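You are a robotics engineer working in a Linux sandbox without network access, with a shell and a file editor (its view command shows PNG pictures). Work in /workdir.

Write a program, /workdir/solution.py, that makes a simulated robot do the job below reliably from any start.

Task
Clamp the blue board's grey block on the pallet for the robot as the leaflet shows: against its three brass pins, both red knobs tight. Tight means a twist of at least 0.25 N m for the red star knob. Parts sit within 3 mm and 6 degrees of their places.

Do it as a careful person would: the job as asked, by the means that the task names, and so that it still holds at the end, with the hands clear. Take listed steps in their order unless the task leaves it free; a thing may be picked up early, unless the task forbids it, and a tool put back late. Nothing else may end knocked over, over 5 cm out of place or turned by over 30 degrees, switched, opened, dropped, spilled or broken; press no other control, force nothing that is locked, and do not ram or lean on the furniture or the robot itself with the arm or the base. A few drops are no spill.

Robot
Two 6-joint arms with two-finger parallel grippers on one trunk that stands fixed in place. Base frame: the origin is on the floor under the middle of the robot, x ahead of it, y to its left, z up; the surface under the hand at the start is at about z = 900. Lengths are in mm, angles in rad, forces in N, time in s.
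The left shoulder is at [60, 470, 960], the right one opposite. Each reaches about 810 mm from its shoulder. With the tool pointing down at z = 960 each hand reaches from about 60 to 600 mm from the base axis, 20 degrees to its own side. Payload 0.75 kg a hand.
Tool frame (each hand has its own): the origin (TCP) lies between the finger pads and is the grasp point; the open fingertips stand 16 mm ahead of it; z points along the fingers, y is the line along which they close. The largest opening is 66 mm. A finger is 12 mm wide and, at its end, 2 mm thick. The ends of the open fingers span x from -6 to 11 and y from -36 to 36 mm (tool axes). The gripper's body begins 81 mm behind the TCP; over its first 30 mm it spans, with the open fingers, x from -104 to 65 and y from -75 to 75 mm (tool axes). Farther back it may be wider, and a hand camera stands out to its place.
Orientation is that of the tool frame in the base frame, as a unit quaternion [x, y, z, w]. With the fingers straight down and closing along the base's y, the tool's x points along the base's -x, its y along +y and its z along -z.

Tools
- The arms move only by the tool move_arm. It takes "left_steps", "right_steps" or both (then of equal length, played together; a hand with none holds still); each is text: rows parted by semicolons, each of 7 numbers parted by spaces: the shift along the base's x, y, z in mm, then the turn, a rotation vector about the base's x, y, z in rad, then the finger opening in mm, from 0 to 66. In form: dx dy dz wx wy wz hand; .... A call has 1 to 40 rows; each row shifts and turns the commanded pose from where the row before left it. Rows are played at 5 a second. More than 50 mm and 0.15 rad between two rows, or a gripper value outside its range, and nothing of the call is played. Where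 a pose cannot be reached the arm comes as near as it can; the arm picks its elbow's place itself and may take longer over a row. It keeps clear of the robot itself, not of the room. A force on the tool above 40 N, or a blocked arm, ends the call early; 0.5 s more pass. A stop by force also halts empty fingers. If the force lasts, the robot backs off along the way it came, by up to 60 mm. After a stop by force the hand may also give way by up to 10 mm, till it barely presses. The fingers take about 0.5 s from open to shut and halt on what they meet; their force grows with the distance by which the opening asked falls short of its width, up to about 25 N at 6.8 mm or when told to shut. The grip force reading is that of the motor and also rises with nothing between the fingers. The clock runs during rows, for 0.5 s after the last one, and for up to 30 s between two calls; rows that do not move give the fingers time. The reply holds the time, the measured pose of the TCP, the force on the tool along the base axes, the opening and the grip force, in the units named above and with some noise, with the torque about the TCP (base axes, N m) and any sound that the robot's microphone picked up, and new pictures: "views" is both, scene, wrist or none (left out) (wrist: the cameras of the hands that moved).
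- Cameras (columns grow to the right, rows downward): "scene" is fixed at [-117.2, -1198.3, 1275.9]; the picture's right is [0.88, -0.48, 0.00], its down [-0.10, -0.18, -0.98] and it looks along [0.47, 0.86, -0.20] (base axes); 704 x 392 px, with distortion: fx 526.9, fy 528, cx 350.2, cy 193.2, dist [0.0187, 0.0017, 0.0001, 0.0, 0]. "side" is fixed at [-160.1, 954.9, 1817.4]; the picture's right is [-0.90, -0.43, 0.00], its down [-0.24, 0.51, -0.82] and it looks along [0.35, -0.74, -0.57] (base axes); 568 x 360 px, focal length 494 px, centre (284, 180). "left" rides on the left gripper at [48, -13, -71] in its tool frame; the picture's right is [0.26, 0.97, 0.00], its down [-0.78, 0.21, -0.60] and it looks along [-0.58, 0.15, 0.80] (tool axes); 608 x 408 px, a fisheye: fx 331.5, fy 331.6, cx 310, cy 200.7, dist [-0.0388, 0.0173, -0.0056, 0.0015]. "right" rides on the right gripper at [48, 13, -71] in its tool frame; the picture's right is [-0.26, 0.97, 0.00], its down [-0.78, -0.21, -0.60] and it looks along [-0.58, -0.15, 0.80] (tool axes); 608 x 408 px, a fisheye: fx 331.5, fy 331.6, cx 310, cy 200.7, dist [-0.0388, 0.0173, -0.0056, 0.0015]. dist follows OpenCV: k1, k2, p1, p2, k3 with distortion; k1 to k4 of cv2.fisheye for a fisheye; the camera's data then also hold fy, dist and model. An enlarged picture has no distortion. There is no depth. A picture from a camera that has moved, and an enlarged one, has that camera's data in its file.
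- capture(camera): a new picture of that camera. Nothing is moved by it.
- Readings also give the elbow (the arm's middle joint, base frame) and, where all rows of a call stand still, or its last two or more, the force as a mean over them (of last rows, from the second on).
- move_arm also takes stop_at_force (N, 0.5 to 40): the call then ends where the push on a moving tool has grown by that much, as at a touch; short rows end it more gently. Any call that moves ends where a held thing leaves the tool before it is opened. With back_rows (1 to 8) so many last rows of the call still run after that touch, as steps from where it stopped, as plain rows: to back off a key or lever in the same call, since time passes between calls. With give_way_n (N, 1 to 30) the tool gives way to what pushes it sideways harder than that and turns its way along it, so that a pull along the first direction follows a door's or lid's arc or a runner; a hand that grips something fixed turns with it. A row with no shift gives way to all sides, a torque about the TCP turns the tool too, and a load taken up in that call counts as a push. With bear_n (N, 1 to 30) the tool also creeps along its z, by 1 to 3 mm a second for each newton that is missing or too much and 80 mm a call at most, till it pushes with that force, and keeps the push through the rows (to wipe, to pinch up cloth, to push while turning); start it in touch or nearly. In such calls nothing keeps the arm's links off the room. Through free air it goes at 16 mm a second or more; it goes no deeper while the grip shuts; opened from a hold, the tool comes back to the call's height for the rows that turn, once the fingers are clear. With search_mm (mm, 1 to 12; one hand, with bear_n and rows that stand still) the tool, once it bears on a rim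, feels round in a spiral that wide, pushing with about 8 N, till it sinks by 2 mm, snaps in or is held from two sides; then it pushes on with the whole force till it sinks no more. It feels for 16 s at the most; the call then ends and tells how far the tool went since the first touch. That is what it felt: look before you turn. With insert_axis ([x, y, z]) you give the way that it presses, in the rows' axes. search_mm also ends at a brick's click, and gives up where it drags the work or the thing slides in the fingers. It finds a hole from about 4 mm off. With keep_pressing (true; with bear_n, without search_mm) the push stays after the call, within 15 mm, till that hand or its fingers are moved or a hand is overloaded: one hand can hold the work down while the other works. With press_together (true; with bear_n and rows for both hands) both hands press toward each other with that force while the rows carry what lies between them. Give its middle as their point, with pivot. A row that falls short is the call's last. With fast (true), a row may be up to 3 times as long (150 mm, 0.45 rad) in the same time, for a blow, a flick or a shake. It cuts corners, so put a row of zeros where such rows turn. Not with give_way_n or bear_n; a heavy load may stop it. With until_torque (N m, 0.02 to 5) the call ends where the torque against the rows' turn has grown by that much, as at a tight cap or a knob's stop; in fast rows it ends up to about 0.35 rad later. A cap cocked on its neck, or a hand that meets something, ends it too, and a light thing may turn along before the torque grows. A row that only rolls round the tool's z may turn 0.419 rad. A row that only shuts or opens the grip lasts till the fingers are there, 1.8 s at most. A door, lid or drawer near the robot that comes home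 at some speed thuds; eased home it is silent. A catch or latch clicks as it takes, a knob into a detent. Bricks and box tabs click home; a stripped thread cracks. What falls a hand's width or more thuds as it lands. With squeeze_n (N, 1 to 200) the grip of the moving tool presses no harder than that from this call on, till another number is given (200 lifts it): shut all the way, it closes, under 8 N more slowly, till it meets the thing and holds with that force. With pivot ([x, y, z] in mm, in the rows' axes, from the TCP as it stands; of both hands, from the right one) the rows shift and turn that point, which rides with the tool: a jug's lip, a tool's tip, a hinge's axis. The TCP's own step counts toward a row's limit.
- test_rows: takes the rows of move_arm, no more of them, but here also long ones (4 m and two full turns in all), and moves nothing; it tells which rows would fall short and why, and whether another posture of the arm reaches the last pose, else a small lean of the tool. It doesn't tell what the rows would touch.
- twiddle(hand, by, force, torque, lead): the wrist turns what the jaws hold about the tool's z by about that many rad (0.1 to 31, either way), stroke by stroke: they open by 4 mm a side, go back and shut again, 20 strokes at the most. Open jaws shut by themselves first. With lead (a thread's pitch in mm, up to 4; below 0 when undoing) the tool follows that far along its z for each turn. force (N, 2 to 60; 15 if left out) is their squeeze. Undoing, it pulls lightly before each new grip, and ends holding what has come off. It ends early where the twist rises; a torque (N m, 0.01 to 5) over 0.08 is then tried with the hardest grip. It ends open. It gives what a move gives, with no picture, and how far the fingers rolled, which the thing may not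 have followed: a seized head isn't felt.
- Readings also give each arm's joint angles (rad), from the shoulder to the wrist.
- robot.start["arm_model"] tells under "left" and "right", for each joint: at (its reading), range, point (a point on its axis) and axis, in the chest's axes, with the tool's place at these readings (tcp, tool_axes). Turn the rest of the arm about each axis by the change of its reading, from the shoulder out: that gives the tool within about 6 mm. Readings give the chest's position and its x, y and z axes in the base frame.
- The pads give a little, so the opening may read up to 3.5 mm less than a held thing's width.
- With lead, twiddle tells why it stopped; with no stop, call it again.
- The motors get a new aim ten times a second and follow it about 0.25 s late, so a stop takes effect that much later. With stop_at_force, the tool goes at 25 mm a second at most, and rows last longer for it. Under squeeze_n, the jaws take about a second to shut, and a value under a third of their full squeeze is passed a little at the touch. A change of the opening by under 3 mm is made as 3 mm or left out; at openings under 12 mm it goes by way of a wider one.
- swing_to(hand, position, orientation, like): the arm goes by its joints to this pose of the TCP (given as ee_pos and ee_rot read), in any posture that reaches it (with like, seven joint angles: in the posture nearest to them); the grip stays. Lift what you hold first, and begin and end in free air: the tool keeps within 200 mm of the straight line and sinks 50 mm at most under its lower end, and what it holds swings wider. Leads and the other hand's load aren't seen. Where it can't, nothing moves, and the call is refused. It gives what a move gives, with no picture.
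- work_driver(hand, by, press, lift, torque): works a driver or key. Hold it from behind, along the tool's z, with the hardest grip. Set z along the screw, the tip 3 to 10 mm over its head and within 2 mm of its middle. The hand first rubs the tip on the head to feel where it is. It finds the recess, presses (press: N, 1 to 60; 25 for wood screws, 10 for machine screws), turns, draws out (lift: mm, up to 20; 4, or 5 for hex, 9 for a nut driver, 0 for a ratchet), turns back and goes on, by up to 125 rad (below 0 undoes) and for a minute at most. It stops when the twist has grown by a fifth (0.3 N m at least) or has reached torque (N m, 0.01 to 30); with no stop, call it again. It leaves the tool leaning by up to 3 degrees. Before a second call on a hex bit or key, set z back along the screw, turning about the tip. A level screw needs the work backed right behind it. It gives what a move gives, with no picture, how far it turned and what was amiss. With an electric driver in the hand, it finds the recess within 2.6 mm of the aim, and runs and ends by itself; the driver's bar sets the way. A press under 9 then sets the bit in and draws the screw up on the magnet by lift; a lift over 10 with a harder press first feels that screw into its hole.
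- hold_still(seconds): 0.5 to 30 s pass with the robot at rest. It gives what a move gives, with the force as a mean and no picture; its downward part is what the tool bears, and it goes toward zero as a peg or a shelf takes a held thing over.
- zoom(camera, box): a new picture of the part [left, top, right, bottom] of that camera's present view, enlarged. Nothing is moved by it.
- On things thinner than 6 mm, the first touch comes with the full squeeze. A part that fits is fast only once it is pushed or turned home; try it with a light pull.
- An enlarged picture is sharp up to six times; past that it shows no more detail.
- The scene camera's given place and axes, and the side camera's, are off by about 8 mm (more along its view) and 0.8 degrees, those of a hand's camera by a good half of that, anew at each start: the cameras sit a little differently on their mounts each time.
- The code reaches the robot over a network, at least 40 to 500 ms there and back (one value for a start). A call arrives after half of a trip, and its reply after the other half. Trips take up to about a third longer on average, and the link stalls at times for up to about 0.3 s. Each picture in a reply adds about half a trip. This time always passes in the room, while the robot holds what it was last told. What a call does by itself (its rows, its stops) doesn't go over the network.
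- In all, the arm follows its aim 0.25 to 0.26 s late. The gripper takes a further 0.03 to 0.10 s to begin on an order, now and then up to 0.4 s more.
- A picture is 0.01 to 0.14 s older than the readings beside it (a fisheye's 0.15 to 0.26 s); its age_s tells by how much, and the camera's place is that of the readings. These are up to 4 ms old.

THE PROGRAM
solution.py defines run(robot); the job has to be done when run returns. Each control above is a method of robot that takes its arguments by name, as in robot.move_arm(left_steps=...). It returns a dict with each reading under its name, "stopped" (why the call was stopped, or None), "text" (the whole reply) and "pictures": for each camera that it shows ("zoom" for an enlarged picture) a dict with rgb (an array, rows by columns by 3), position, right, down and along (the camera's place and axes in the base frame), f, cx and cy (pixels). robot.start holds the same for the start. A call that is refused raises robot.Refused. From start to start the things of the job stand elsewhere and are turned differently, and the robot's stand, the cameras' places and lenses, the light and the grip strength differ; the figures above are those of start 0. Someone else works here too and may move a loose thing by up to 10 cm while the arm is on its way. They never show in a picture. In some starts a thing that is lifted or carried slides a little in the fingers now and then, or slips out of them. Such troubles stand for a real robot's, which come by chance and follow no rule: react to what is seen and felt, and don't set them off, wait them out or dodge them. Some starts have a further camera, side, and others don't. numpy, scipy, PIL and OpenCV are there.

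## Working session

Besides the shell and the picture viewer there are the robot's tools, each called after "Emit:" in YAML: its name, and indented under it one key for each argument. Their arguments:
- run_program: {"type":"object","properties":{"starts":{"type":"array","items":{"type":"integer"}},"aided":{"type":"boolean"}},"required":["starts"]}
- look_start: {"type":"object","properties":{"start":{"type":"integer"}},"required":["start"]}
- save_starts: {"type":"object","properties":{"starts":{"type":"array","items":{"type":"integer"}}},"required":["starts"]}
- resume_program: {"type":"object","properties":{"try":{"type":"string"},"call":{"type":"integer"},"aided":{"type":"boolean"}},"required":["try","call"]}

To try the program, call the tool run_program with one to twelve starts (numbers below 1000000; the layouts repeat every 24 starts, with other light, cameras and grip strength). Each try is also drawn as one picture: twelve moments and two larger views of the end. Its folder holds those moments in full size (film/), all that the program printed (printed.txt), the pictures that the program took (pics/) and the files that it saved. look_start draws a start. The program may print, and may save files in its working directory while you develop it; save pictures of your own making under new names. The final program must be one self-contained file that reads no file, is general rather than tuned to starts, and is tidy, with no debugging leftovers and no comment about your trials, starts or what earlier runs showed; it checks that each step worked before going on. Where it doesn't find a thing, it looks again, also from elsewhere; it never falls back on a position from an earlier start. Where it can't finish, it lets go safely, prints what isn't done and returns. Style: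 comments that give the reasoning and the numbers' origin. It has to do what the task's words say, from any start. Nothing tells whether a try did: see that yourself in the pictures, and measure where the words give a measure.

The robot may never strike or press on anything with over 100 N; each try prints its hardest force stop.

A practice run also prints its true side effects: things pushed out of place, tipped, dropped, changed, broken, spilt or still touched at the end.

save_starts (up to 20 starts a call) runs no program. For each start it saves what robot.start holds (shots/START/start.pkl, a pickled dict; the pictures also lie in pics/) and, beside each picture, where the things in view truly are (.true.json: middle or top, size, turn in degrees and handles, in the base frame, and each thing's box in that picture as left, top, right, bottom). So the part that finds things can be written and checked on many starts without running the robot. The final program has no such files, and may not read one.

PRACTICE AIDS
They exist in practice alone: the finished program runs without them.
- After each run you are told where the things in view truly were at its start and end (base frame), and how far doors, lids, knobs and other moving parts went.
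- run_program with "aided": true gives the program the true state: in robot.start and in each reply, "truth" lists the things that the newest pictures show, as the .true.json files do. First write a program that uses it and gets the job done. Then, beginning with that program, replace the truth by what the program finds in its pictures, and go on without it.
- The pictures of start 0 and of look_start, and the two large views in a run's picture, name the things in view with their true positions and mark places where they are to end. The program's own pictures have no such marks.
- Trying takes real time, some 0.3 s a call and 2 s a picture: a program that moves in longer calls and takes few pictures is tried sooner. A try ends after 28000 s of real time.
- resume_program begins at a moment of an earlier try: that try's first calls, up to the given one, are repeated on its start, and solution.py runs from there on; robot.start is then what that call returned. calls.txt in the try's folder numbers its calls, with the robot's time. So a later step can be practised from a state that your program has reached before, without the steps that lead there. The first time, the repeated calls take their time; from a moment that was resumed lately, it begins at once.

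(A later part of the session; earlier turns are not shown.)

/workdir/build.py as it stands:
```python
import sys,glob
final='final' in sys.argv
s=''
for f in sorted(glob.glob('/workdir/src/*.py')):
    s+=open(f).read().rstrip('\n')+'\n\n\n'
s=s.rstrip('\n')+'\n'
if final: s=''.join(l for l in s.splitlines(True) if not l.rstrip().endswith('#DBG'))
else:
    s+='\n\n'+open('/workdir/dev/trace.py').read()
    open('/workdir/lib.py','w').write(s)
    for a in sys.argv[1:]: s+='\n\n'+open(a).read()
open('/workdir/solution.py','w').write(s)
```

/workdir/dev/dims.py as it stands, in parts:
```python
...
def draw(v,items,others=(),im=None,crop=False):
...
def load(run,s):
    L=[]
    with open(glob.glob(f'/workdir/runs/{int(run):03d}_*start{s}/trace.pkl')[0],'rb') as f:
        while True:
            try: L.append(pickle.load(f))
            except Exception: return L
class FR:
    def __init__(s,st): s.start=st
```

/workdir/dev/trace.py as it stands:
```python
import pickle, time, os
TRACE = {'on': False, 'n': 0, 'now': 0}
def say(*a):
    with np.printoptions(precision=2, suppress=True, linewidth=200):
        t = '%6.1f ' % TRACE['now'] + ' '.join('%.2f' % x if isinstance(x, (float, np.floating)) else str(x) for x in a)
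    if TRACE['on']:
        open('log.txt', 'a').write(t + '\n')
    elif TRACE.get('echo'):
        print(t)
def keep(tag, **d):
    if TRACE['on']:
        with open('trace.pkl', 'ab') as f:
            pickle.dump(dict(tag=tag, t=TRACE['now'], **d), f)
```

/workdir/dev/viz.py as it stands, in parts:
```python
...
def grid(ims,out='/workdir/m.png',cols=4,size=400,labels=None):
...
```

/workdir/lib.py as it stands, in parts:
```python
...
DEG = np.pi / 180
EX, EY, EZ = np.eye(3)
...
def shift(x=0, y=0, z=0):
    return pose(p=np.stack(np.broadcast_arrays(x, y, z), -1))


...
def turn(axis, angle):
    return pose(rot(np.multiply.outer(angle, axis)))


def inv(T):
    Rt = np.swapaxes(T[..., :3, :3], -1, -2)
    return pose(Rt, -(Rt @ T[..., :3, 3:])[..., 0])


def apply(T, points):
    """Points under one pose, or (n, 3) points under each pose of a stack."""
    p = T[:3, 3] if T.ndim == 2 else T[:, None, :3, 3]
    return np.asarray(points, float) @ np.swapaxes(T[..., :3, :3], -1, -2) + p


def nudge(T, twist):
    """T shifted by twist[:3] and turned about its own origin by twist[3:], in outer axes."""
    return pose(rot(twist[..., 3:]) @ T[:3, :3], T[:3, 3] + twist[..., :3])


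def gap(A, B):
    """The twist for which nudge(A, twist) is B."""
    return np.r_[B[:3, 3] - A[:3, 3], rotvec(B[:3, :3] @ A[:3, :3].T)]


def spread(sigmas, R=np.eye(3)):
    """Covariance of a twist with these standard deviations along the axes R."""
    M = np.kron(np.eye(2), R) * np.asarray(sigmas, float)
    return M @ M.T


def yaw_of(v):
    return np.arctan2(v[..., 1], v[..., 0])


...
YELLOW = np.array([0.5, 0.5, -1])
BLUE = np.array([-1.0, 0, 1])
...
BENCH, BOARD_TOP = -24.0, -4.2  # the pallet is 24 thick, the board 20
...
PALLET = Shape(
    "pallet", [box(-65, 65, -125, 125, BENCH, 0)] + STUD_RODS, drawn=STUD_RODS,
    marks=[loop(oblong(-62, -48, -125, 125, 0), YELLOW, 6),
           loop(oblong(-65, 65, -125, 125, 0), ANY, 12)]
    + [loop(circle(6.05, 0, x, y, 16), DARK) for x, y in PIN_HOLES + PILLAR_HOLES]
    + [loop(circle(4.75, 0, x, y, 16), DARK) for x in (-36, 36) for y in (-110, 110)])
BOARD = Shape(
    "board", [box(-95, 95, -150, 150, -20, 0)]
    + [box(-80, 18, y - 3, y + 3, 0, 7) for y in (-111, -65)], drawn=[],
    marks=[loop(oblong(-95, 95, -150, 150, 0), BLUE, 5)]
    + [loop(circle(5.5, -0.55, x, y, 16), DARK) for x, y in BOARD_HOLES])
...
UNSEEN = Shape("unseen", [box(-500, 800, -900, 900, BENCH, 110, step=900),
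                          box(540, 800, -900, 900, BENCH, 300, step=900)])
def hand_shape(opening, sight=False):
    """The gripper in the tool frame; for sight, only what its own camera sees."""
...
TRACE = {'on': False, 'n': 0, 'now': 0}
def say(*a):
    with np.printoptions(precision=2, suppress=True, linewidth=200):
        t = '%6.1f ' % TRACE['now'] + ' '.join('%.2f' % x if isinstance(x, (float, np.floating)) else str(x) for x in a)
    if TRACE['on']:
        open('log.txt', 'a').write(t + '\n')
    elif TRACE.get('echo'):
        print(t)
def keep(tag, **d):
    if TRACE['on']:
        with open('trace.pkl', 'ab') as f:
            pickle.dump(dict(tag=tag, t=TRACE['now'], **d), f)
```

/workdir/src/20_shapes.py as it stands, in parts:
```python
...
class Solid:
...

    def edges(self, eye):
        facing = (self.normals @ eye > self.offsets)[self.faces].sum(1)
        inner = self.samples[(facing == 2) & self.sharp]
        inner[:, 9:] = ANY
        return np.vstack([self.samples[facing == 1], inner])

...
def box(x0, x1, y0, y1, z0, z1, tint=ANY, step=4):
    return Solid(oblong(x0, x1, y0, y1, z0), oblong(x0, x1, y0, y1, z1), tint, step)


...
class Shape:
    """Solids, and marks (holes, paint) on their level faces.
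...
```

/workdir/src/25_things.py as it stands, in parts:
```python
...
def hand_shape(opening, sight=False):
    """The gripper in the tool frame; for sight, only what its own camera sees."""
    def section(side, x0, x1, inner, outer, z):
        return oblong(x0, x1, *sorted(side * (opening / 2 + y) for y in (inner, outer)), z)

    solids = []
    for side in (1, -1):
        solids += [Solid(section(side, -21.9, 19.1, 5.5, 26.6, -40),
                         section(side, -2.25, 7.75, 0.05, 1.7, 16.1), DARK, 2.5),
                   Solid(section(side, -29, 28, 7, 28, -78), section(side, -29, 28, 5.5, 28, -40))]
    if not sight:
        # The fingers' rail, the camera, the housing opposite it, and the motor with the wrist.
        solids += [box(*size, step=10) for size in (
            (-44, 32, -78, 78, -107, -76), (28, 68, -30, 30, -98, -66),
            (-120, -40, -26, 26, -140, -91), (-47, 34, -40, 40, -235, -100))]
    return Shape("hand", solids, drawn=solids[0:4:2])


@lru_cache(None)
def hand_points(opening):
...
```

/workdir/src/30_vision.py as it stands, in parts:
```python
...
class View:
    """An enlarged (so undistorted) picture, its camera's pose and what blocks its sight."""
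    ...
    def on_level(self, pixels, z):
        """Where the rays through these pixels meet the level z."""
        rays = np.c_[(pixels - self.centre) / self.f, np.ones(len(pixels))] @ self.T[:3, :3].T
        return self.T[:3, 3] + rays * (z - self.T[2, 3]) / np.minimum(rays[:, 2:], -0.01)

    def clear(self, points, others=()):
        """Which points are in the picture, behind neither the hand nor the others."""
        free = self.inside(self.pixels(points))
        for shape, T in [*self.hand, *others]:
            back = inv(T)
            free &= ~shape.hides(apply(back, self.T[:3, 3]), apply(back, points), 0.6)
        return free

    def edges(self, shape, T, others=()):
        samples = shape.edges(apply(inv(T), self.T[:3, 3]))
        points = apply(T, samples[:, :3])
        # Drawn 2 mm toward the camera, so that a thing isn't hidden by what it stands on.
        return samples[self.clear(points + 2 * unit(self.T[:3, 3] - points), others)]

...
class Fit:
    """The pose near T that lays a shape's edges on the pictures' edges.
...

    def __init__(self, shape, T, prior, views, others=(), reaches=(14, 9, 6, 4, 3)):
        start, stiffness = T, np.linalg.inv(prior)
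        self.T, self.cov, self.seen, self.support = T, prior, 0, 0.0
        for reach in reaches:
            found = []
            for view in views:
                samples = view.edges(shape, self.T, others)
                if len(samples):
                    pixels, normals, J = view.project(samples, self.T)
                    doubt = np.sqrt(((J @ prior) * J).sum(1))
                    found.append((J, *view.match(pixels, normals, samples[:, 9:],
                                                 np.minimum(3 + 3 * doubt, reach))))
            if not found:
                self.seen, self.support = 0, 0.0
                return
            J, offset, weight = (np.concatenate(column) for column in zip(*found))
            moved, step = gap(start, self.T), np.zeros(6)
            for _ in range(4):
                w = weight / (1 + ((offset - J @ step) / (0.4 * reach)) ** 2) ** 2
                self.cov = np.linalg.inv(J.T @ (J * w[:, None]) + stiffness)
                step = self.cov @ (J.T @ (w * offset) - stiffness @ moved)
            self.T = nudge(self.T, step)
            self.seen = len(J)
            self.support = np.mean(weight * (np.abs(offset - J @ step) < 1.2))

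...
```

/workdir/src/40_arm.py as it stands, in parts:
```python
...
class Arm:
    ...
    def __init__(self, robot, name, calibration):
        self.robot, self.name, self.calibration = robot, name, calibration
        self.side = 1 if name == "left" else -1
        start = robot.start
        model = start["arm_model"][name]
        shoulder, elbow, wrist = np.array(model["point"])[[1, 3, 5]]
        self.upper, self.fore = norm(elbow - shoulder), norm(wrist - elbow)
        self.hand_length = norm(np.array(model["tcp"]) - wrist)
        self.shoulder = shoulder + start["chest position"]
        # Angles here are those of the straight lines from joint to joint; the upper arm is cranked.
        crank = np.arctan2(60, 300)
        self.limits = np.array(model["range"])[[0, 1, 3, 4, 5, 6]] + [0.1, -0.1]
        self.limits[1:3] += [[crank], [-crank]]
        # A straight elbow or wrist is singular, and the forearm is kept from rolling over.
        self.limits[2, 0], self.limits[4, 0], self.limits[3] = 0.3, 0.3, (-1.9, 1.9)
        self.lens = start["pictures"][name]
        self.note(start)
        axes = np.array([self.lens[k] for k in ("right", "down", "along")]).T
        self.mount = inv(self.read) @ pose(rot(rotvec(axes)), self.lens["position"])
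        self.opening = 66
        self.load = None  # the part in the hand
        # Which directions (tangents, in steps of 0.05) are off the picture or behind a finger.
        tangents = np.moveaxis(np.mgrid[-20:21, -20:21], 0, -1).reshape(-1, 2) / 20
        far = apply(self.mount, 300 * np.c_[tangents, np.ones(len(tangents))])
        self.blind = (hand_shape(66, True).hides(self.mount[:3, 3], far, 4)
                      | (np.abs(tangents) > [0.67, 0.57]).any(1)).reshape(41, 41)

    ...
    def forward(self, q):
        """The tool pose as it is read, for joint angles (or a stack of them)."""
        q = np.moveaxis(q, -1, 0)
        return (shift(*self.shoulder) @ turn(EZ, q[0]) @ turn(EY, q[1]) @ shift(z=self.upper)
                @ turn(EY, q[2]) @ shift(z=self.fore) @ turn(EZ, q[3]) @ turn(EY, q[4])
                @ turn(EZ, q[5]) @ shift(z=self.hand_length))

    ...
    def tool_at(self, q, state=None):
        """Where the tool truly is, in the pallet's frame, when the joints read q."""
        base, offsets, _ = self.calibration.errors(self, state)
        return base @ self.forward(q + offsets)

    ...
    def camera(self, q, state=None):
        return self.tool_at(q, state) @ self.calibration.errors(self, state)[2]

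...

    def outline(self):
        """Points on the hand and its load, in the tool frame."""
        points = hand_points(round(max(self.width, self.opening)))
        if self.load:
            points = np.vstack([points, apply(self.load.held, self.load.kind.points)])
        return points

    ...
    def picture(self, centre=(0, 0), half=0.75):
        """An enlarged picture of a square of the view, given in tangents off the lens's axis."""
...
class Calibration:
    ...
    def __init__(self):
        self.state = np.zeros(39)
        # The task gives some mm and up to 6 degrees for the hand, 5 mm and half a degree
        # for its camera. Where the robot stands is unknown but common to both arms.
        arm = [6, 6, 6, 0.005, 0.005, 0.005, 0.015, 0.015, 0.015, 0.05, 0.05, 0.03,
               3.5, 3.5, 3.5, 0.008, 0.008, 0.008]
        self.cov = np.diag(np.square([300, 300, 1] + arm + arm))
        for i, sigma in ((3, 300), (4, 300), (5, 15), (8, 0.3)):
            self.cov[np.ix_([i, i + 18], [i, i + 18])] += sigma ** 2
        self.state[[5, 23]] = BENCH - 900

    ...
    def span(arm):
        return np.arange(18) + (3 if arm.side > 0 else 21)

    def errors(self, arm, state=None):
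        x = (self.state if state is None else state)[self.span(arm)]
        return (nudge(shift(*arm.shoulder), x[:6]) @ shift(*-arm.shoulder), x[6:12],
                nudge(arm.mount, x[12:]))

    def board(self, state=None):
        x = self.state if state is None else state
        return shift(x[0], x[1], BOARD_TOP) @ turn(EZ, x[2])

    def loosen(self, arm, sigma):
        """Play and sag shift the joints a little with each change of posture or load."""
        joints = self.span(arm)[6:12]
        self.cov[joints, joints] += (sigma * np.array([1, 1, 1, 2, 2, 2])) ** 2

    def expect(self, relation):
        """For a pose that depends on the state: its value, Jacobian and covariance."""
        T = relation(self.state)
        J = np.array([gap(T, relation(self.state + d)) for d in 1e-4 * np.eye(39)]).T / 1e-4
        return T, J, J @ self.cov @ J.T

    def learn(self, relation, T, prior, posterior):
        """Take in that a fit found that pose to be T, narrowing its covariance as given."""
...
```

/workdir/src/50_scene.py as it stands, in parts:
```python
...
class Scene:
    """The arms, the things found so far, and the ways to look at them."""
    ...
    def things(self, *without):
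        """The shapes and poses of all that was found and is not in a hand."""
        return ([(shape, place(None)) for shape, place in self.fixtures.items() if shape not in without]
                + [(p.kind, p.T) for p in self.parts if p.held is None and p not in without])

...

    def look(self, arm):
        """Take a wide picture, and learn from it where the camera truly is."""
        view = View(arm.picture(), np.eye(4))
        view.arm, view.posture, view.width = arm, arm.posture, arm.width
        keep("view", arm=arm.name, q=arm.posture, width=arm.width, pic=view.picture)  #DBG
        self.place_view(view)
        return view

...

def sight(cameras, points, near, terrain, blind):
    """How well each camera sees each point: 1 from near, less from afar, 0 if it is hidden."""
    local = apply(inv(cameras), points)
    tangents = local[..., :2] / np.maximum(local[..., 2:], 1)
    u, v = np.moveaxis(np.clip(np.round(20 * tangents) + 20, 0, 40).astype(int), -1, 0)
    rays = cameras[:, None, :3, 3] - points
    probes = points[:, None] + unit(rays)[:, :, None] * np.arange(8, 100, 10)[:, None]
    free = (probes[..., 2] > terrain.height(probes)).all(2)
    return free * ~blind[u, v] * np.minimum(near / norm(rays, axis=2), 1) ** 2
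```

View /workdir/m.png

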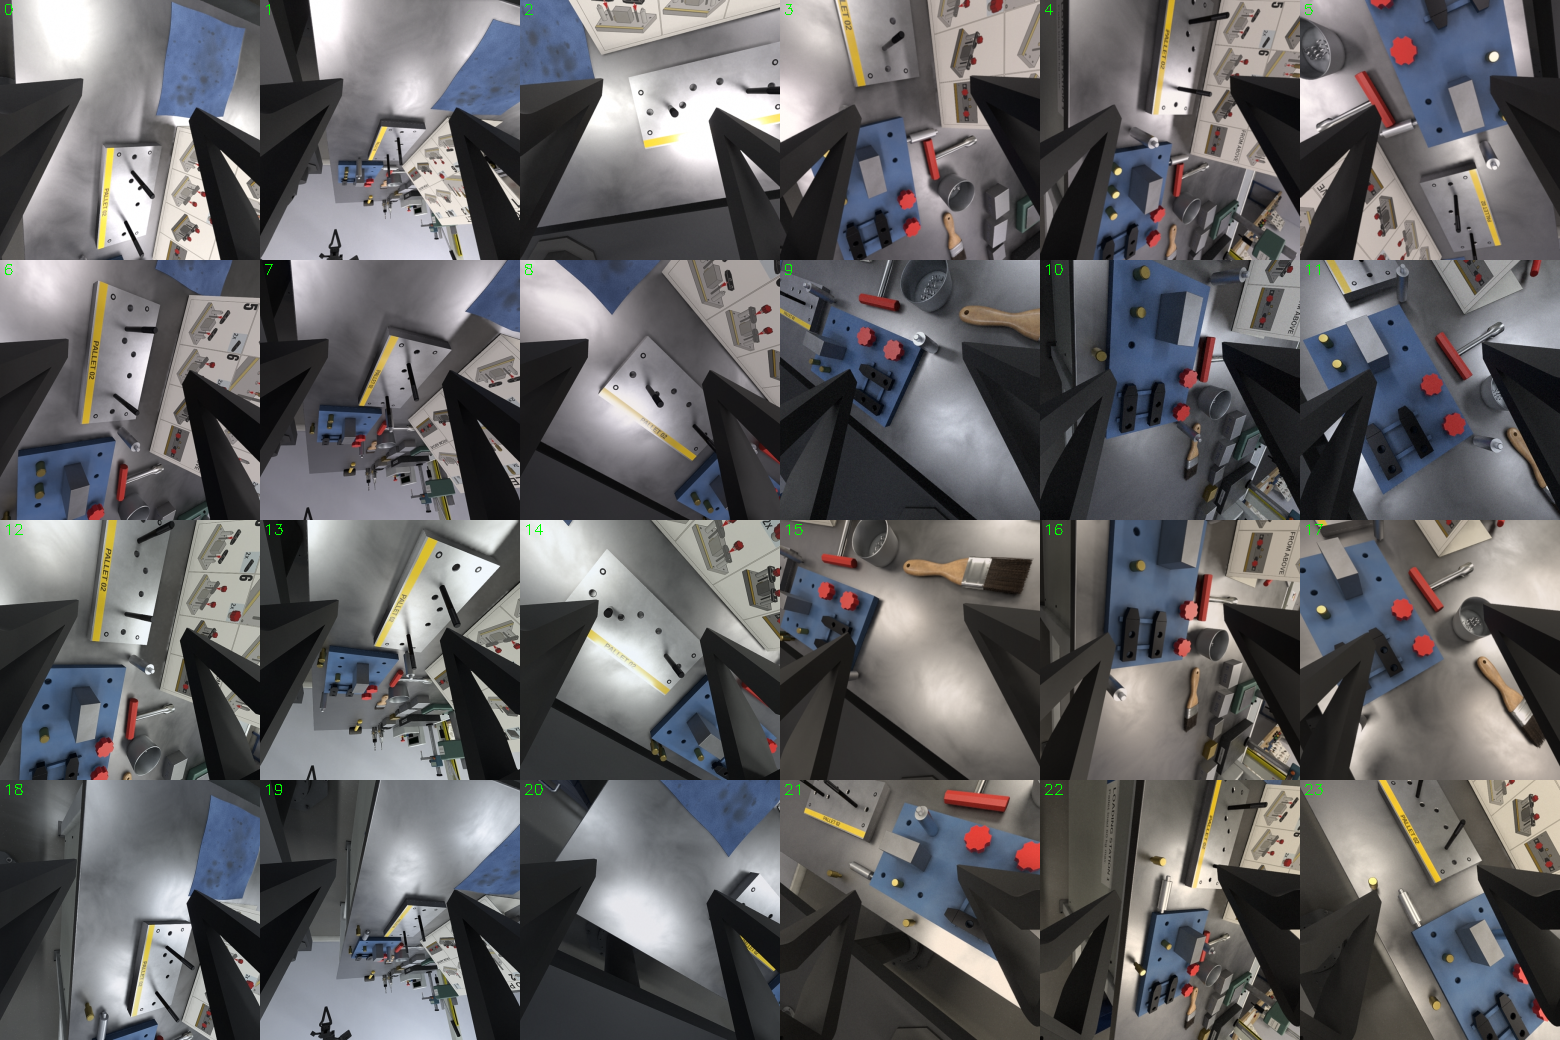

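```bash
cd /workdir; python3 - <<'E'
s=open('src/30_vision.py').read()
s=s.replace('''    def clear(self, points, others=()):''','''    def patches(self, tint, least, z):
        """Patches of a tint as oblongs on the level z: pose (x lengthwise), length and width."""
        mask = (self.image @ tint > least * (self.image.mean(2) + 30)).astype(np.uint8)
        mask = cv2.morphologyEx(mask, cv2.MORPH_CLOSE, np.ones((3, 3)))
        outlines = cv2.findContours(mask, cv2.RETR_EXTERNAL, cv2.CHAIN_APPROX_SIMPLE)[0]
        for outline in sorted(outlines, key=cv2.contourArea, reverse=True)[:6]:
            corners = self.on_level(outline[:, 0], z)[:, :2].astype(np.float32)
            middle, sides, angle = cv2.minAreaRect(corners)
            angle += 90 * (sides[0] < sides[1])
            yield shift(*middle, z) @ turn(EZ, angle % 180 * DEG), max(sides), min(sides)

    def clear(self, points, others=()):''')
s=s.replace('''    def __init__(self, shape, T, prior, views, others=(), reaches=(14, 9, 6, 4, 3)):
        start, stiffness = T, np.linalg.inv(prior)
        self.T, self.cov, self.seen, self.support = T, prior, 0, 0.0
''','''    def __init__(self, shape, T, prior, views, others=(), reaches=(14, 9, 6, 4, 3), begin=None):
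        start, stiffness = T, np.linalg.inv(prior)
        self.T = T if begin is None else begin
        self.cov, self.seen, self.support = prior, 0, 0.0
''')
s+='''

def best_fit(shape, T, prior, views, others=(), tries=8, reaches=(14, 9, 6, 4, 3)):
    """The best of several fits that begin at poses drawn from the prior."""
    widest = spread([15] * 3 + [0.3] * 3)
    scatter = np.linalg.inv(np.linalg.inv(prior) + np.linalg.inv(widest))
    twists = np.random.default_rng(0).normal(size=(tries, 6)) @ np.linalg.cholesky(scatter).T
    twists[0] = 0
    return max((Fit(shape, T, prior, views, others, reaches, begin) for begin in nudge(T, twists)),
               key=lambda fit: fit.merit)
'''
open('src/30_vision.py','w').write(s)

s=open('src/40_arm.py').read()
s=s.replace('''    def loosen(self, arm, sigma):''','''    def centre_on(self, T, arms):
        """Make T the origin."""
        for arm in arms:
            shoulder = shift(*arm.shoulder)
            self.state[self.span(arm)[:6]] = gap(shoulder, inv(T) @ self.errors(arm)[0] @ shoulder)

    def loosen(self, arm, sigma):''')
open('src/40_arm.py','w').write(s)

s=open('src/50_scene.py').read()
i=s.index('    def look(self, arm):');j=s.index('def sight(')
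s=s[:i]+'''    def view(self, arm, *window):
        view = View(arm.picture(*window), np.eye(4))
        view.arm, view.posture, view.fingers = arm, arm.posture, hand_shape(arm.width, True)
        view.number = TRACE["n"] = TRACE["n"] + 1  #DBG
        keep("view", arm=arm.name, q=arm.posture, width=arm.width, pic=view.picture, n=view.number)  #DBG
        return self.placed(view)

    def placed(self, view):
        """The view, with its camera where the calibration now puts it."""
        view.T = view.arm.camera(view.posture)
        view.hand = [(view.fingers, view.arm.tool_at(view.posture))]
        return view

    def look(self, arm):
        """Take a wide picture, and learn from it where the hand and its camera truly are."""
        view = self.view(arm)
        self.calibration.loosen(arm, 0.001)
        if not arm.load:
            self.register(view, view.fingers, lambda x: arm.tool_at(view.posture, x), ())
        for shape, place in self.fixtures.items():
            self.register(view, shape, place, self.things(shape) + arm.carried())
        keep("look", n=view.number, T=view.T, tool=arm.tool, state=self.calibration.state, cov=self.calibration.cov, parts=[(p.kind.name, p.T if p.held is None else arm.tool @ p.held) for p in self.parts])  #DBG
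        return view

    def register(self, view, shape, place, others, least=60):
        """Fit a shape whose place depends on the calibration, and correct that by the fit."""
        def relation(state):
            return inv(view.arm.camera(view.posture, state)) @ place(state)

        if len(view.edges(shape, place(None), others)) < least:
            return False
        T, _, prior = self.calibration.expect(relation)
        # The encoders' steps of 1.5 mrad blur each single view.
        prior = prior + spread([0.1 if shape is view.fingers else 0.3] * 3 + [0.001] * 3)
        back = inv(view.T)
        others = [(other, back @ at) for other, at in [*others, *view.hand] if other is not shape]
        view.T, view.hand = np.eye(4), []
        vague = np.trace(prior[:3, :3]) > 16
        fit = (best_fit(shape, T, prior, [view], others, 16, (24, 14, 9, 5, 3)) if vague
               else Fit(shape, T, prior, [view], others, (9, 5, 3)))
        good = fit.seen >= least and fit.support > (0.5 if vague else 0.35)
        say("   reg", view.number, shape.name, vague, fit.seen, fit.support, gap(T, fit.T) * [1, 1, 1, 57, 57, 57])  #DBG
        if good:
            self.calibration.learn(relation, fit.T, prior, fit.cov)
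        self.placed(view)
        return good

    def spot_fixtures(self, view):
        """Try yellow stripes for the pallet and blue patches for the board.

        Returns points on those that did not fit, which are worth a better look.
        """
        calibration, hints = self.calibration, []
        across = turn(EZ, -np.pi / 2)
        if PALLET not in self.fixtures:
            for T, length, width in list(view.patches(YELLOW, 0.25, 0)):
                if 60 < length < 330 and width < 40:
                    before = calibration.state.copy()
                    calibration.centre_on(T @ across @ shift(55), self.arms)
                    if self.register(self.placed(view), PALLET, lambda _: np.eye(4), (), 250):
                        self.fixtures[PALLET] = lambda _: np.eye(4)
                        self.clutter = [(UNSEEN, inv(T @ across @ shift(55)))]
                        return self.spot_fixtures(view)
                    calibration.state = before
                    self.placed(view)
                    hints.append(apply(T @ across @ shift(55), PALLET.marks[1][:, :3]))
        elif BOARD not in self.fixtures:
            for T, length, width in list(view.patches(BLUE, 0.2, BOARD_TOP)):
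                if 60 < width and length < 400:
                    T = T @ across
                    calibration.state[:3] = *T[:2, 3], yaw_of(T[:, 0])
                    if length > 250 and self.register(view, BOARD, calibration.board, (), 150):
                        self.fixtures[BOARD] = calibration.board
                        break
                    hints.append(apply(T, BOARD.marks[0][::4, :3]))
        return hints


'''+s[j:]
open('src/50_scene.py','w').write(s)
s=open('src/40_arm.py').read()
s=s.replace('''    def outline(self):''','''    def carried(self):
        return [(self.load.kind, self.tool @ self.load.held)] if self.load else []

    def outline(self):''')
open('src/40_arm.py','w').write(s)
E
cat >> dev/dims.py <<'E'
def feed(S,l):
    a=S.arms[l['arm']=='right'];a.read=a.forward(l['q']);a.width=l['width'];a.picture=lambda *w:l['pic'];return a
E
cat > a9.py <<'E'
from dev.dims import *
for s in (0,2,4,6,9,10):
    TRACE['echo']=s in(0,);TRACE['n']=0
    L=load(8,s);S=Scene(FR(L[0]['start']));t=time.time();o=[]
    for l in L[1:]:
        v=S.look(feed(S,l));h=S.spot_fixtures(v);o.append((len(S.fixtures),len(h)))
    print(s,o,time.time()-t,S.calibration.state[:3]);print(S.calibration.state[3:].reshape(2,18)*([1]*3+[57]*9+[1]*3+[57]*3))
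E
python3 build.py; python3 a9.py
```

```text
   0.0    reg 1 hand True 156 0.69 [ 5.99 -2.97 -0.91  0.71  0.13  0.25]
   0.0    reg 1 pallet True 429 0.88 [  5.46  -8.32 -24.99  -2.21   5.05   1.31]
   0.0    reg 2 hand False 156 0.73 [-0.03 -0.07  0.03 -0.07  0.08  0.02]
   0.0    reg 2 pallet True 412 0.82 [-8.81 14.67  5.96 -0.85 -3.34 -3.18]
   0.0    reg 2 board True 196 0.68 [44.67 13.38 28.58 -0.06 -0.5   0.15]
   0.0    reg 3 hand False 156 0.79 [ 0.    0.   -0.05  0.05 -0.05  0.03]
   0.0    reg 3 pallet False 340 0.88 [ 1.04  1.86  1.63 -0.19  0.08 -0.08]
   0.0    reg 4 hand True 145 0.77 [ 2.1  -3.66 -0.79  0.2  -0.24  0.2 ]
   0.0    reg 4 pallet True 201 0.15 [ -4.06  13.49 -60.25   4.17  -4.33   2.44]
   0.0    reg 4 board True 159 0.35 [-26.88   1.89 -11.94   1.25  -1.84  -1.85]
   0.0    reg 5 hand False 144 0.81 [ 0.04 -0.02 -0.02  0.02 -0.05  0.01]
   0.0    reg 5 pallet True 404 0.16 [-24.71   0.11  -9.25   0.6   -3.7    0.72]
   0.0    reg 5 board True 184 0.33 [-24.96  10.7    9.56  -2.59  -3.79  -3.99]
   0.0    reg 6 hand False 146 0.72 [-0.07  0.03  0.01  0.03  0.01 -0.01]
   0.0    reg 6 pallet True 382 0.15 [29.93 18.88 13.17 -2.13  5.79 -0.63]
   0.0    reg 6 board True 121 0.42 [36.75  4.83 -4.58  4.34  7.1  -2.54]
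0 [(1, 1), (2, 1), (2, 0), (2, 0), (2, 0), (2, 0)] 3.865973711013794 [ -80.85 -347.41   -0.01]
[[-453.6   -16.31 -925.64   -0.12    0.53    0.48    0.03   -0.86    0.19   -2.53    1.18    5.84   -3.49   -4.85   -0.59    0.19   -0.71   -0.08]
 [-530.34  -13.15 -925.42    0.      0.      0.48    0.      0.      0.      0.     -0.      0.     -2.37   -3.2    -1.33   -0.04   -0.26   -0.32]]
2 [(1, 3), (2, 1), (2, 0), (2, 0), (2, 0), (2, 0)] 4.250296354293823 [ -71.29 -325.48   -0.  ]
[[-509.78 -167.3  -924.95    0.36    0.33   -0.13   -0.     -0.46   -0.31   -0.31    0.43   -3.83   -2.73   -0.16    0.45   -0.13   -0.54   -0.  ]
 [-440.17 -164.74 -924.81    0.      0.     -0.13   -0.      0.     -0.      0.      0.      0.     -1.18    3.12   -2.66   -0.34   -0.34    0.57]]
4 [(1, 2), (2, 1), (2, 0), (2, 0), (2, 0), (2, 0)] 3.1672725677490234 [ -70.39 -329.54   -0.  ]
[[-465.94 -219.61 -922.84    0.08    0.06   -0.3     0.     -0.15    0.28    0.8    -2.32   -0.23   -2.29    1.89    4.76    0.03   -0.14   -0.44]
 [-452.11 -220.11 -924.27    0.03    0.47   -0.31   -0.02   -0.37   -0.27    1.15    2.63    1.37   -1.03    2.02   -1.52    0.03    0.02   -0.55]]
6 [(1, 2), (2, 0), (2, 0), (2, 0), (2, 0), (2, 0)] 2.717270851135254 [ -70.15 -329.22    0.  ]
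[[-457.33 -319.02 -922.64    0.25    0.      0.02   -0.35   -0.29    0.48    0.62    0.01    0.18    0.01   -3.37   -4.9    -0.24    0.09   -0.49]
 [-465.08 -319.85 -923.5    -0.06    0.01    0.1     0.36   -0.19    0.33   -0.46   -2.43    1.53   -0.56    2.07    1.65   -0.15    0.05    0.04]]
9 [(1, 2), (2, 1), (2, 0), (2, 0), (2, 0), (2, 0)] 3.7425529956817627 [ -60.64 -339.86   -0.02]
[[-559.97  -14.08 -922.49    0.08    0.1     0.19    0.55   -0.22   -0.03   -3.55   -0.47    3.97   -2.55   -3.13    3.31   -0.03   -0.47   -0.43]
 [-560.8   -16.32 -927.77    0.13    0.21    0.07   -0.51    0.14   -0.77    0.27    1.4    -1.      4.79    2.78   -9.81   -0.39   -0.25   -0.17]]
10 [(1, 1), (2, 0), (2, 0), (2, 0), (2, 0), (2, 0)] 3.2986154556274414 [ -63.47 -332.07    0.  ]
[[-519.16 -271.33 -923.6     0.28   -0.02   -0.44   -0.41   -0.04    0.1     2.42   -2.89   -0.4    -2.71    0.72    9.94    0.47   -0.26   -0.07]
 [-560.02 -257.85 -978.31    0.02    0.18   -0.35    0.39    1.67    2.52    7.25   -6.9     0.22   -7.46    3.64    5.6    -0.18    0.01    0.25]]
```

```bash
cd /workdir; python3 - <<'E'
s=open('src/30_vision.py').read()
s=s.replace('''                samples = view.edges(shape, self.T, others)
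''','''                samples = view.edges(shape, self.T, others)
                if reach > 25:  # From so far off, only coloured edges can be told from others.
                    samples = samples[np.ptp(samples[:, 9:], axis=1) > 0]
''')
open('src/30_vision.py','w').write(s)
s=open('src/40_arm.py').read()
s=s.replace('''            shoulder = shift(*arm.shoulder)
            self.state[self.span(arm)[:6]] = gap(shoulder, inv(T) @ self.errors(arm)[0] @ shoulder)''','''            moved = inv(T) @ self.errors(arm)[0] @ arm.chest
            self.state[self.span(arm)[:6]] = gap(arm.chest, moved)''')
s=s.replace('''        return (nudge(shift(*arm.shoulder), x[:6]) @ shift(*-arm.shoulder), x[6:12],
                nudge(arm.mount, x[12:]))''','''        return nudge(arm.chest, x[:6]) @ inv(arm.chest), x[6:12], nudge(arm.mount, x[12:])''')
s=s.replace('''        self.shoulder = shoulder + start["chest position"]
''','''        self.chest = shift(*start["chest position"])
        self.shoulder = apply(self.chest, shoulder)
''').replace("0.05, 0.05, 0.03,","0.05, 0.05, 0.07,")
open('src/40_arm.py','w').write(s)
s=open('src/50_scene.py').read()
s=s.replace("16, (24, 14, 9, 5, 3))","20, (70, 50, 30, 16, 9, 5, 3))")
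open('src/50_scene.py','w').write(s)
E
sed -i 's/s in(0,)/s in(10,)/' a9.py;python3 build.py; python3 a9.py | grep -v hand
```

```text
0 [(1, 1), (2, 1), (2, 0), (2, 0), (2, 0), (2, 0)] 4.289104700088501 [ -80.63 -350.58   -0.  ]
[[-454.48  -15.65 -922.3    -0.13    0.47   -0.09    0.56   -0.52    0.07   -2.69    1.25    5.49   -3.47   -5.23   -1.24    0.3    -0.45    0.17]
 [-463.1   -16.87 -925.54   -0.     -0.08   -0.04    0.74    0.27   -0.34   -2.42   -0.69    1.68   -2.86   -1.8    -3.16    0.09    0.24    0.07]]
2 [(1, 3), (2, 1), (2, 0), (2, 0), (2, 0), (2, 0)] 4.517002820968628 [ -70.3  -329.95   -0.  ]
[[-513.08 -166.52 -922.84    0.14    0.25   -0.36    0.1    -0.14   -0.2    -0.47    0.16   -3.92   -3.82   -0.95    0.91    0.11   -0.14    0.02]
 [-510.86 -169.42 -923.79   -0.06    0.47   -0.28    0.2    -0.27   -0.61   -0.25    0.47    1.21   -0.53    3.21   -0.52   -0.05   -0.27   -0.03]]
4 [(1, 2), (2, 1), (2, 0), (2, 0), (2, 0), (2, 0)] 4.260601282119751 [ -70.2  -329.55   -0.  ]
[[-461.09 -221.74 -923.44   -0.13   -0.06    0.5    -0.59   -0.32    0.64    0.6    -2.41   -0.34   -2.33    3.07    2.9     0.22    0.2    -0.03]
 [-455.69 -222.69 -923.35   -0.08    0.35    0.48   -0.57   -0.4    -0.18    1.1     2.49    1.17   -1.55    3.53    0.33    0.13   -0.03   -0.04]]
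6 [(1, 2), (2, 0), (2, 0), (2, 0), (2, 0), (2, 0)] 4.063544750213623 [ -70.   -329.19    0.  ]
[[-458.94 -319.69 -920.72    0.07    0.01    0.11   -0.33   -0.06    0.3     0.51    0.1    -0.2     0.17   -2.33   -2.43   -0.24    0.38    0.03]
 [-458.03 -313.91 -924.2    -1.01    0.6     0.19    0.26   -1.38    0.89   -0.86   -2.52    1.14    4.56   -9.72   -0.16   -0.66   -0.67    0.2 ]]
9 [(1, 2), (2, 1), (2, 0), (2, 0), (2, 0), (2, 0)] 3.929706335067749 [ -59.64 -339.98   -0.01]
[[-559.56  -17.12 -923.54   -0.03    0.1     0.55    0.63   -0.13    0.06   -3.59   -0.61    3.82   -2.46   -0.26    0.62    0.04   -0.34    0.07]
 [-563.93  -23.99 -919.58   -0.11   -0.1     0.37   -0.28    0.53   -0.5    -0.19    0.59   -0.2     2.68    2.32   -3.72    0.07   -0.18   -0.03]]
   0.0    reg 1 pallet True 424 0.79 [-1.06 -3.53  1.54  1.28 -2.91 -0.72]
   0.0    reg 2 pallet True 383 0.80 [ 0.22  1.    3.22 -0.14 -1.4  -0.93]
   0.0    reg 2 board True 196 0.74 [-4.14  7.99  8.79 -0.16  0.03 -0.01]
   0.0    reg 3 pallet True 345 0.89 [ 3.38 -0.43 -0.85 -0.24  0.56  0.27]
   0.0    reg 4 pallet True 131 0.40 [-26.21  32.71  28.82  -4.81  -1.52  -0.7 ]
   0.0    reg 4 board True 180 0.91 [ 6.97 33.34  7.51 -1.84  1.47 -1.8 ]
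   0.0    reg 5 pallet True 80 0.81 [-8.58 -1.04  1.18  0.05 -0.18 -0.23]
   0.0    reg 5 board False 171 0.91 [ 0.57  2.15  0.68 -0.06  0.13  0.26]
   0.0    reg 6 board True 196 0.72 [-1.15  0.8  -0.32 -0.16 -0.08 -0.07]
10 [(1, 1), (2, 0), (2, 0), (2, 0), (2, 0), (2, 0)] 5.266431093215942 [ -63.34 -334.08   -0.  ]
[[-515.64 -272.4  -930.97    0.25   -0.11   -0.27   -0.56   -0.5     0.7     2.32   -2.69   -0.43   -2.07    0.29    4.18    0.36   -0.11    0.  ]
 [-512.8  -265.15 -928.9     0.08    0.06   -0.26   -0.28   -0.38    0.37    0.76   -1.71    2.22   -3.73    2.73    0.41   -0.03    0.17   -0.02]]
```

```bash
cd /workdir; python3 - <<'E'
s=open('src/30_vision.py').read()
s=s.replace('''                self.seen, self.support = 0, 0.0
                return
''','''                self.seen, self.support = 0, 0.0
                continue
''')
open('src/30_vision.py','w').write(s)
s=open('src/20_shapes.py').read()
s=s.replace('''    def edges(self, eye):
        facing''','''    def outline_above(self, z):
        """The solid, showing no edges but its outline above z."""
        above = self.samples[:, 2] > z
        self.samples, self.faces, self.sharp = self.samples[above], self.faces[above], False
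        return self

    def edges(self, eye):
        facing''')
open('src/20_shapes.py','w').write(s)
s=open('src/25_things.py').read()
i=s.index('    if not sight:');j=s.index('@lru_cache')
s=s[:i]+'''    if sight:
        return Shape("fingers", solids, drawn=[tip.outline_above(-24) for tip in solids[::2]])
    # The fingers' rail, the camera, the housing opposite it, and the motor with the wrist.
    return Shape("hand", solids + [box(*size, step=10) for size in (
        (-44, 32, -78, 78, -107, -76), (28, 68, -30, 30, -98, -66),
        (-120, -40, -26, 26, -140, -91), (-47, 34, -40, 40, -235, -100))])


'''+s[j:]
open('src/25_things.py','w').write(s)
E
sed -i 's/s in(10,)/True/' a9.py;python3 build.py; python3 a9.py | grep -v 'pallet\|board\|fingers False'
```

```text
0 [(1, 1), (2, 1), (2, 0), (2, 0), (2, 0), (2, 0)] 5.044607162475586 [ -80.63 -350.58   -0.  ]
[[-454.48  -15.65 -922.3    -0.13    0.47   -0.09    0.56   -0.52    0.07   -2.69    1.25    5.49   -3.47   -5.23   -1.24    0.3    -0.45    0.17]
 [-463.1   -16.87 -925.54   -0.     -0.08   -0.04    0.74    0.27   -0.34   -2.42   -0.69    1.68   -2.86   -1.8    -3.16    0.09    0.24    0.07]]
2 [(1, 3), (2, 1), (2, 0), (2, 0), (2, 0), (2, 0)] 3.978304386138916 [ -70.3  -329.95   -0.  ]
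[[-513.08 -166.52 -922.84    0.14    0.25   -0.36    0.1    -0.14   -0.2    -0.47    0.16   -3.92   -3.82   -0.95    0.91    0.11   -0.14    0.02]
 [-510.86 -169.42 -923.79   -0.06    0.47   -0.28    0.2    -0.27   -0.61   -0.25    0.47    1.21   -0.53    3.21   -0.52   -0.05   -0.27   -0.03]]
4 [(1, 2), (2, 1), (2, 0), (2, 0), (2, 0), (2, 0)] 4.252115488052368 [ -70.2  -329.55   -0.  ]
[[-461.09 -221.74 -923.44   -0.13   -0.06    0.5    -0.59   -0.32    0.64    0.6    -2.41   -0.34   -2.33    3.07    2.9     0.22    0.2    -0.03]
 [-455.69 -222.69 -923.35   -0.08    0.35    0.48   -0.57   -0.4    -0.18    1.1     2.49    1.17   -1.55    3.53    0.33    0.13   -0.03   -0.04]]
6 [(1, 2), (2, 0), (2, 0), (2, 0), (2, 0), (2, 0)] 4.66309118270874 [ -70.   -329.19    0.  ]
[[-458.94 -319.69 -920.72    0.07    0.01    0.11   -0.33   -0.06    0.3     0.51    0.1    -0.2     0.17   -2.33   -2.43   -0.24    0.38    0.03]
 [-458.03 -313.91 -924.2    -1.01    0.6     0.19    0.26   -1.38    0.89   -0.86   -2.52    1.14    4.56   -9.72   -0.16   -0.66   -0.67    0.2 ]]
9 [(1, 2), (2, 1), (2, 0), (2, 0), (2, 0), (2, 0)] 3.395348072052002 [ -59.64 -339.98   -0.01]
[[-559.56  -17.12 -923.54   -0.03    0.1     0.55    0.63   -0.13    0.06   -3.59   -0.61    3.82   -2.46   -0.26    0.62    0.04   -0.34    0.07]
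 [-563.93  -23.99 -919.58   -0.11   -0.1     0.37   -0.28    0.53   -0.5    -0.19    0.59   -0.2     2.68    2.32   -3.72    0.07   -0.18   -0.03]]
10 [(1, 1), (2, 0), (2, 0), (2, 0), (2, 0), (2, 0)] 5.234351873397827 [ -63.34 -334.08   -0.  ]
[[-515.64 -272.4  -930.97    0.25   -0.11   -0.27   -0.56   -0.5     0.7     2.32   -2.69   -0.43   -2.07    0.29    4.18    0.36   -0.11    0.  ]
 [-512.8  -265.15 -928.9     0.08    0.06   -0.26   -0.28   -0.38    0.37    0.76   -1.71    2.22   -3.73    2.73    0.41   -0.03    0.17   -0.02]]
```

```bash
cd /workdir; python3 - <<'E'
s=open('src/50_scene.py').read()
s=s.replace('''        if len(view.edges(shape, place(None), others)) < least:
            return False
        T, _, prior''','''        if shape is not view.fingers and len(view.edges(shape, place(None), others)) < least:
            return False
        T, _, prior''')
s=s.replace("arm.tool_at(view.posture, x), ())","arm.tool_at(view.posture, x), (), 50)")
open('src/50_scene.py','w').write(s)
E
python3 build.py; python3 a9.py | grep -v 'pallet\|board\|fingers False'
```

```text
   0.0    reg 1 fingers True 74 0.74 [ 6.   -2.97 -0.93  0.62  0.14  0.22]
   0.0    reg 4 fingers True 73 0.96 [ 2.09 -3.63 -0.82  0.19 -0.17  0.23]
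0 [(1, 1), (2, 1), (2, 0), (2, 0), (2, 0), (2, 0)] 4.568114757537842 [ -80.51 -350.58   -0.  ]
[[-454.7   -16.7  -921.95   -0.17    0.53    0.01    0.6    -0.56    0.04   -2.5     1.2     5.93   -3.61   -4.94   -0.64    0.13   -0.62   -0.08]
 [-463.78  -17.14 -924.     -0.07    0.14    0.04    0.81    0.04   -0.16   -2.56   -0.73    2.11   -2.75   -3.05   -1.55    0.04    0.05   -0.29]]
   0.0    reg 1 fingers True 73 0.91 [ 0.89 -2.64 -1.97  0.46 -0.07 -0.06]
   0.0    reg 4 fingers True 75 0.79 [-3.42 -2.21  1.96  0.24  0.08 -0.69]
2 [(1, 3), (2, 1), (2, 0), (2, 0), (2, 0), (2, 0)] 4.106497049331665 [ -70.31 -329.89   -0.  ]
[[-512.29 -168.09 -925.37    0.26    0.35   -0.21    0.14   -0.23   -0.33   -0.27    0.4    -3.8    -2.83   -0.14    0.33   -0.15   -0.44    0.04]
 [-510.64 -168.49 -924.88   -0.05    0.48   -0.16    0.1    -0.24   -0.67   -0.12    0.49    0.48   -1.25    3.44   -2.57   -0.16   -0.33    0.62]]
   0.0    reg 1 fingers True 71 0.99 [-1.48  0.49 -5.45  0.13 -0.28  0.32]
   0.0    reg 4 fingers True 76 0.87 [-2.73 -1.29  0.94  0.07 -0.15  0.46]
4 [(1, 2), (2, 1), (2, 0), (2, 0), (2, 0), (2, 0)] 4.261653423309326 [ -70.16 -329.57   -0.  ]
[[-461.8  -220.98 -922.47   -0.02    0.1     0.55   -0.74   -0.11    0.27    0.75   -2.29   -0.13   -2.43    1.83    4.65   -0.03   -0.01   -0.42]
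 [-455.15 -221.48 -924.17   -0.03    0.38    0.52   -0.7    -0.43   -0.15    1.      2.47    1.58   -1.05    2.35   -1.45    0.21    0.02   -0.49]]
   0.0    reg 1 fingers True 77 0.94 [ 2.49 -2.23  4.5   0.01 -0.44  0.2 ]
   0.0    reg 4 fingers True 74 0.77 [-2.33  1.07 -1.27 -0.02 -0.02 -0.1 ]
6 [(1, 2), (2, 0), (2, 0), (2, 0), (2, 0), (2, 0)] 5.1884565353393555 [ -70.18 -329.22    0.  ]
[[-450.73 -320.24 -924.22    0.19    0.04    0.82   -1.11   -0.22    0.37    0.62    0.15    0.23   -0.14   -3.54   -4.99   -0.35    0.2    -0.5 ]
 [-450.06 -317.56 -934.47   -1.42   -0.17    1.06    1.11   -3.79    2.33   -1.78   -1.15    4.55   -0.45    1.85    1.65   -0.25   -0.02   -0.05]]
   0.0    reg 1 fingers True 72 0.93 [ 3.45 -0.01 -3.67  0.37 -0.24  0.35]
   0.0    reg 4 fingers True 78 0.70 [-2.38 -1.75 11.01  0.15 -0.1  -0.14]
9 [(1, 2), (2, 1), (2, 0), (2, 0), (2, 0), (2, 0)] 3.6863062381744385 [ -59.67 -339.99   -0.01]
[[-558.27  -16.83 -921.01   -0.02    0.19    0.63    0.51    0.09   -0.22   -3.49   -0.55    4.3    -2.6    -3.23    3.32   -0.1    -0.44   -0.43]
 [-560.59  -20.39 -924.81   -0.11   -0.06    0.46   -0.37    0.02   -0.01   -0.05    0.69   -0.34    4.56    3.44   -9.74   -0.09   -0.15   -0.02]]
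   0.0    reg 1 fingers True 69 0.91 [ 0.52  3.54 -9.71  0.13  0.24  0.32]
   0.0    reg 4 fingers True 70 0.82 [-5.43 -1.61 -8.2   0.03 -0.03 -0.3 ]
10 [(1, 1), (2, 0), (2, 0), (2, 0), (2, 0), (2, 0)] 5.453090190887451 [ -63.25 -334.27   -0.  ]
[[-518.86 -270.99 -925.33    0.32   -0.01   -0.05   -0.85   -0.05    0.2     2.42   -2.85   -0.45   -2.75    0.57   10.01    0.37   -0.24   -0.1 ]
 [-515.27 -269.97 -924.6    -0.07   -0.06   -0.01   -0.17   -0.2     0.21    0.96   -1.72    2.33   -7.48    3.65    5.6    -0.14    0.04    0.21]]
```

```bash
cd /workdir; sed -i 's/for s in (0,2,4,6,9,10)/for s in map(int,sys.argv[1:])/' a9.py; cat >> a9.py <<'E'
    grid([draw(v,[(PALLET,np.eye(4)),(BOARD,S.calibration.board())]) for v in [S.view(feed(S,l)) for l in L[1:]]][3:],cols=3,size=500)
E
python3 a9.py 6 | grep -v fingers
```

```text
   0.0    reg 1 pallet True 360 0.88 [  3.75 -23.44  -2.15  -1.05  -0.23  -0.27]
   0.0    reg 2 pallet True 429 0.87 [-1.5   0.42 -0.51 -0.22 -0.33  0.08]
   0.0    reg 2 board True 196 0.78 [-1.57  3.26  4.65  0.   -0.04 -0.04]
   0.0    reg 3 pallet False 376 0.84 [-0.72  0.53 -0.07 -0.1  -0.13 -0.06]
   0.0    reg 3 board False 88 1.00 [ 0.19  0.44 -0.01  0.01  0.01  0.  ]
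   0.0    reg 4 board True 160 0.89 [ 3.02 22.64 -1.03 -0.52 -2.46 -1.83]
   0.0    reg 5 board True 141 0.49 [25.52 -7.39 -6.56 -0.33  1.23  1.85]
   0.0    reg 6 pallet True 11 1.00 [ 15.54 -14.23 -20.41   1.71   0.12   1.36]
   0.0    reg 6 board True 140 0.89 [  7.02 -19.59  -9.7    0.38   1.85  -0.09]
6 [(1, 2), (2, 0), (2, 0), (2, 0), (2, 0), (2, 0)] 5.20890998840332 [ -70.18 -329.22    0.  ]
[[-450.73 -320.24 -924.22    0.19    0.04    0.82   -1.11   -0.22    0.37    0.62    0.15    0.23   -0.14   -3.54   -4.99   -0.35    0.2    -0.5 ]
 [-450.06 -317.56 -934.47   -1.42   -0.17    1.06    1.11   -3.79    2.33   -1.78   -1.15    4.55   -0.45    1.85    1.65   -0.25   -0.02   -0.05]]
```

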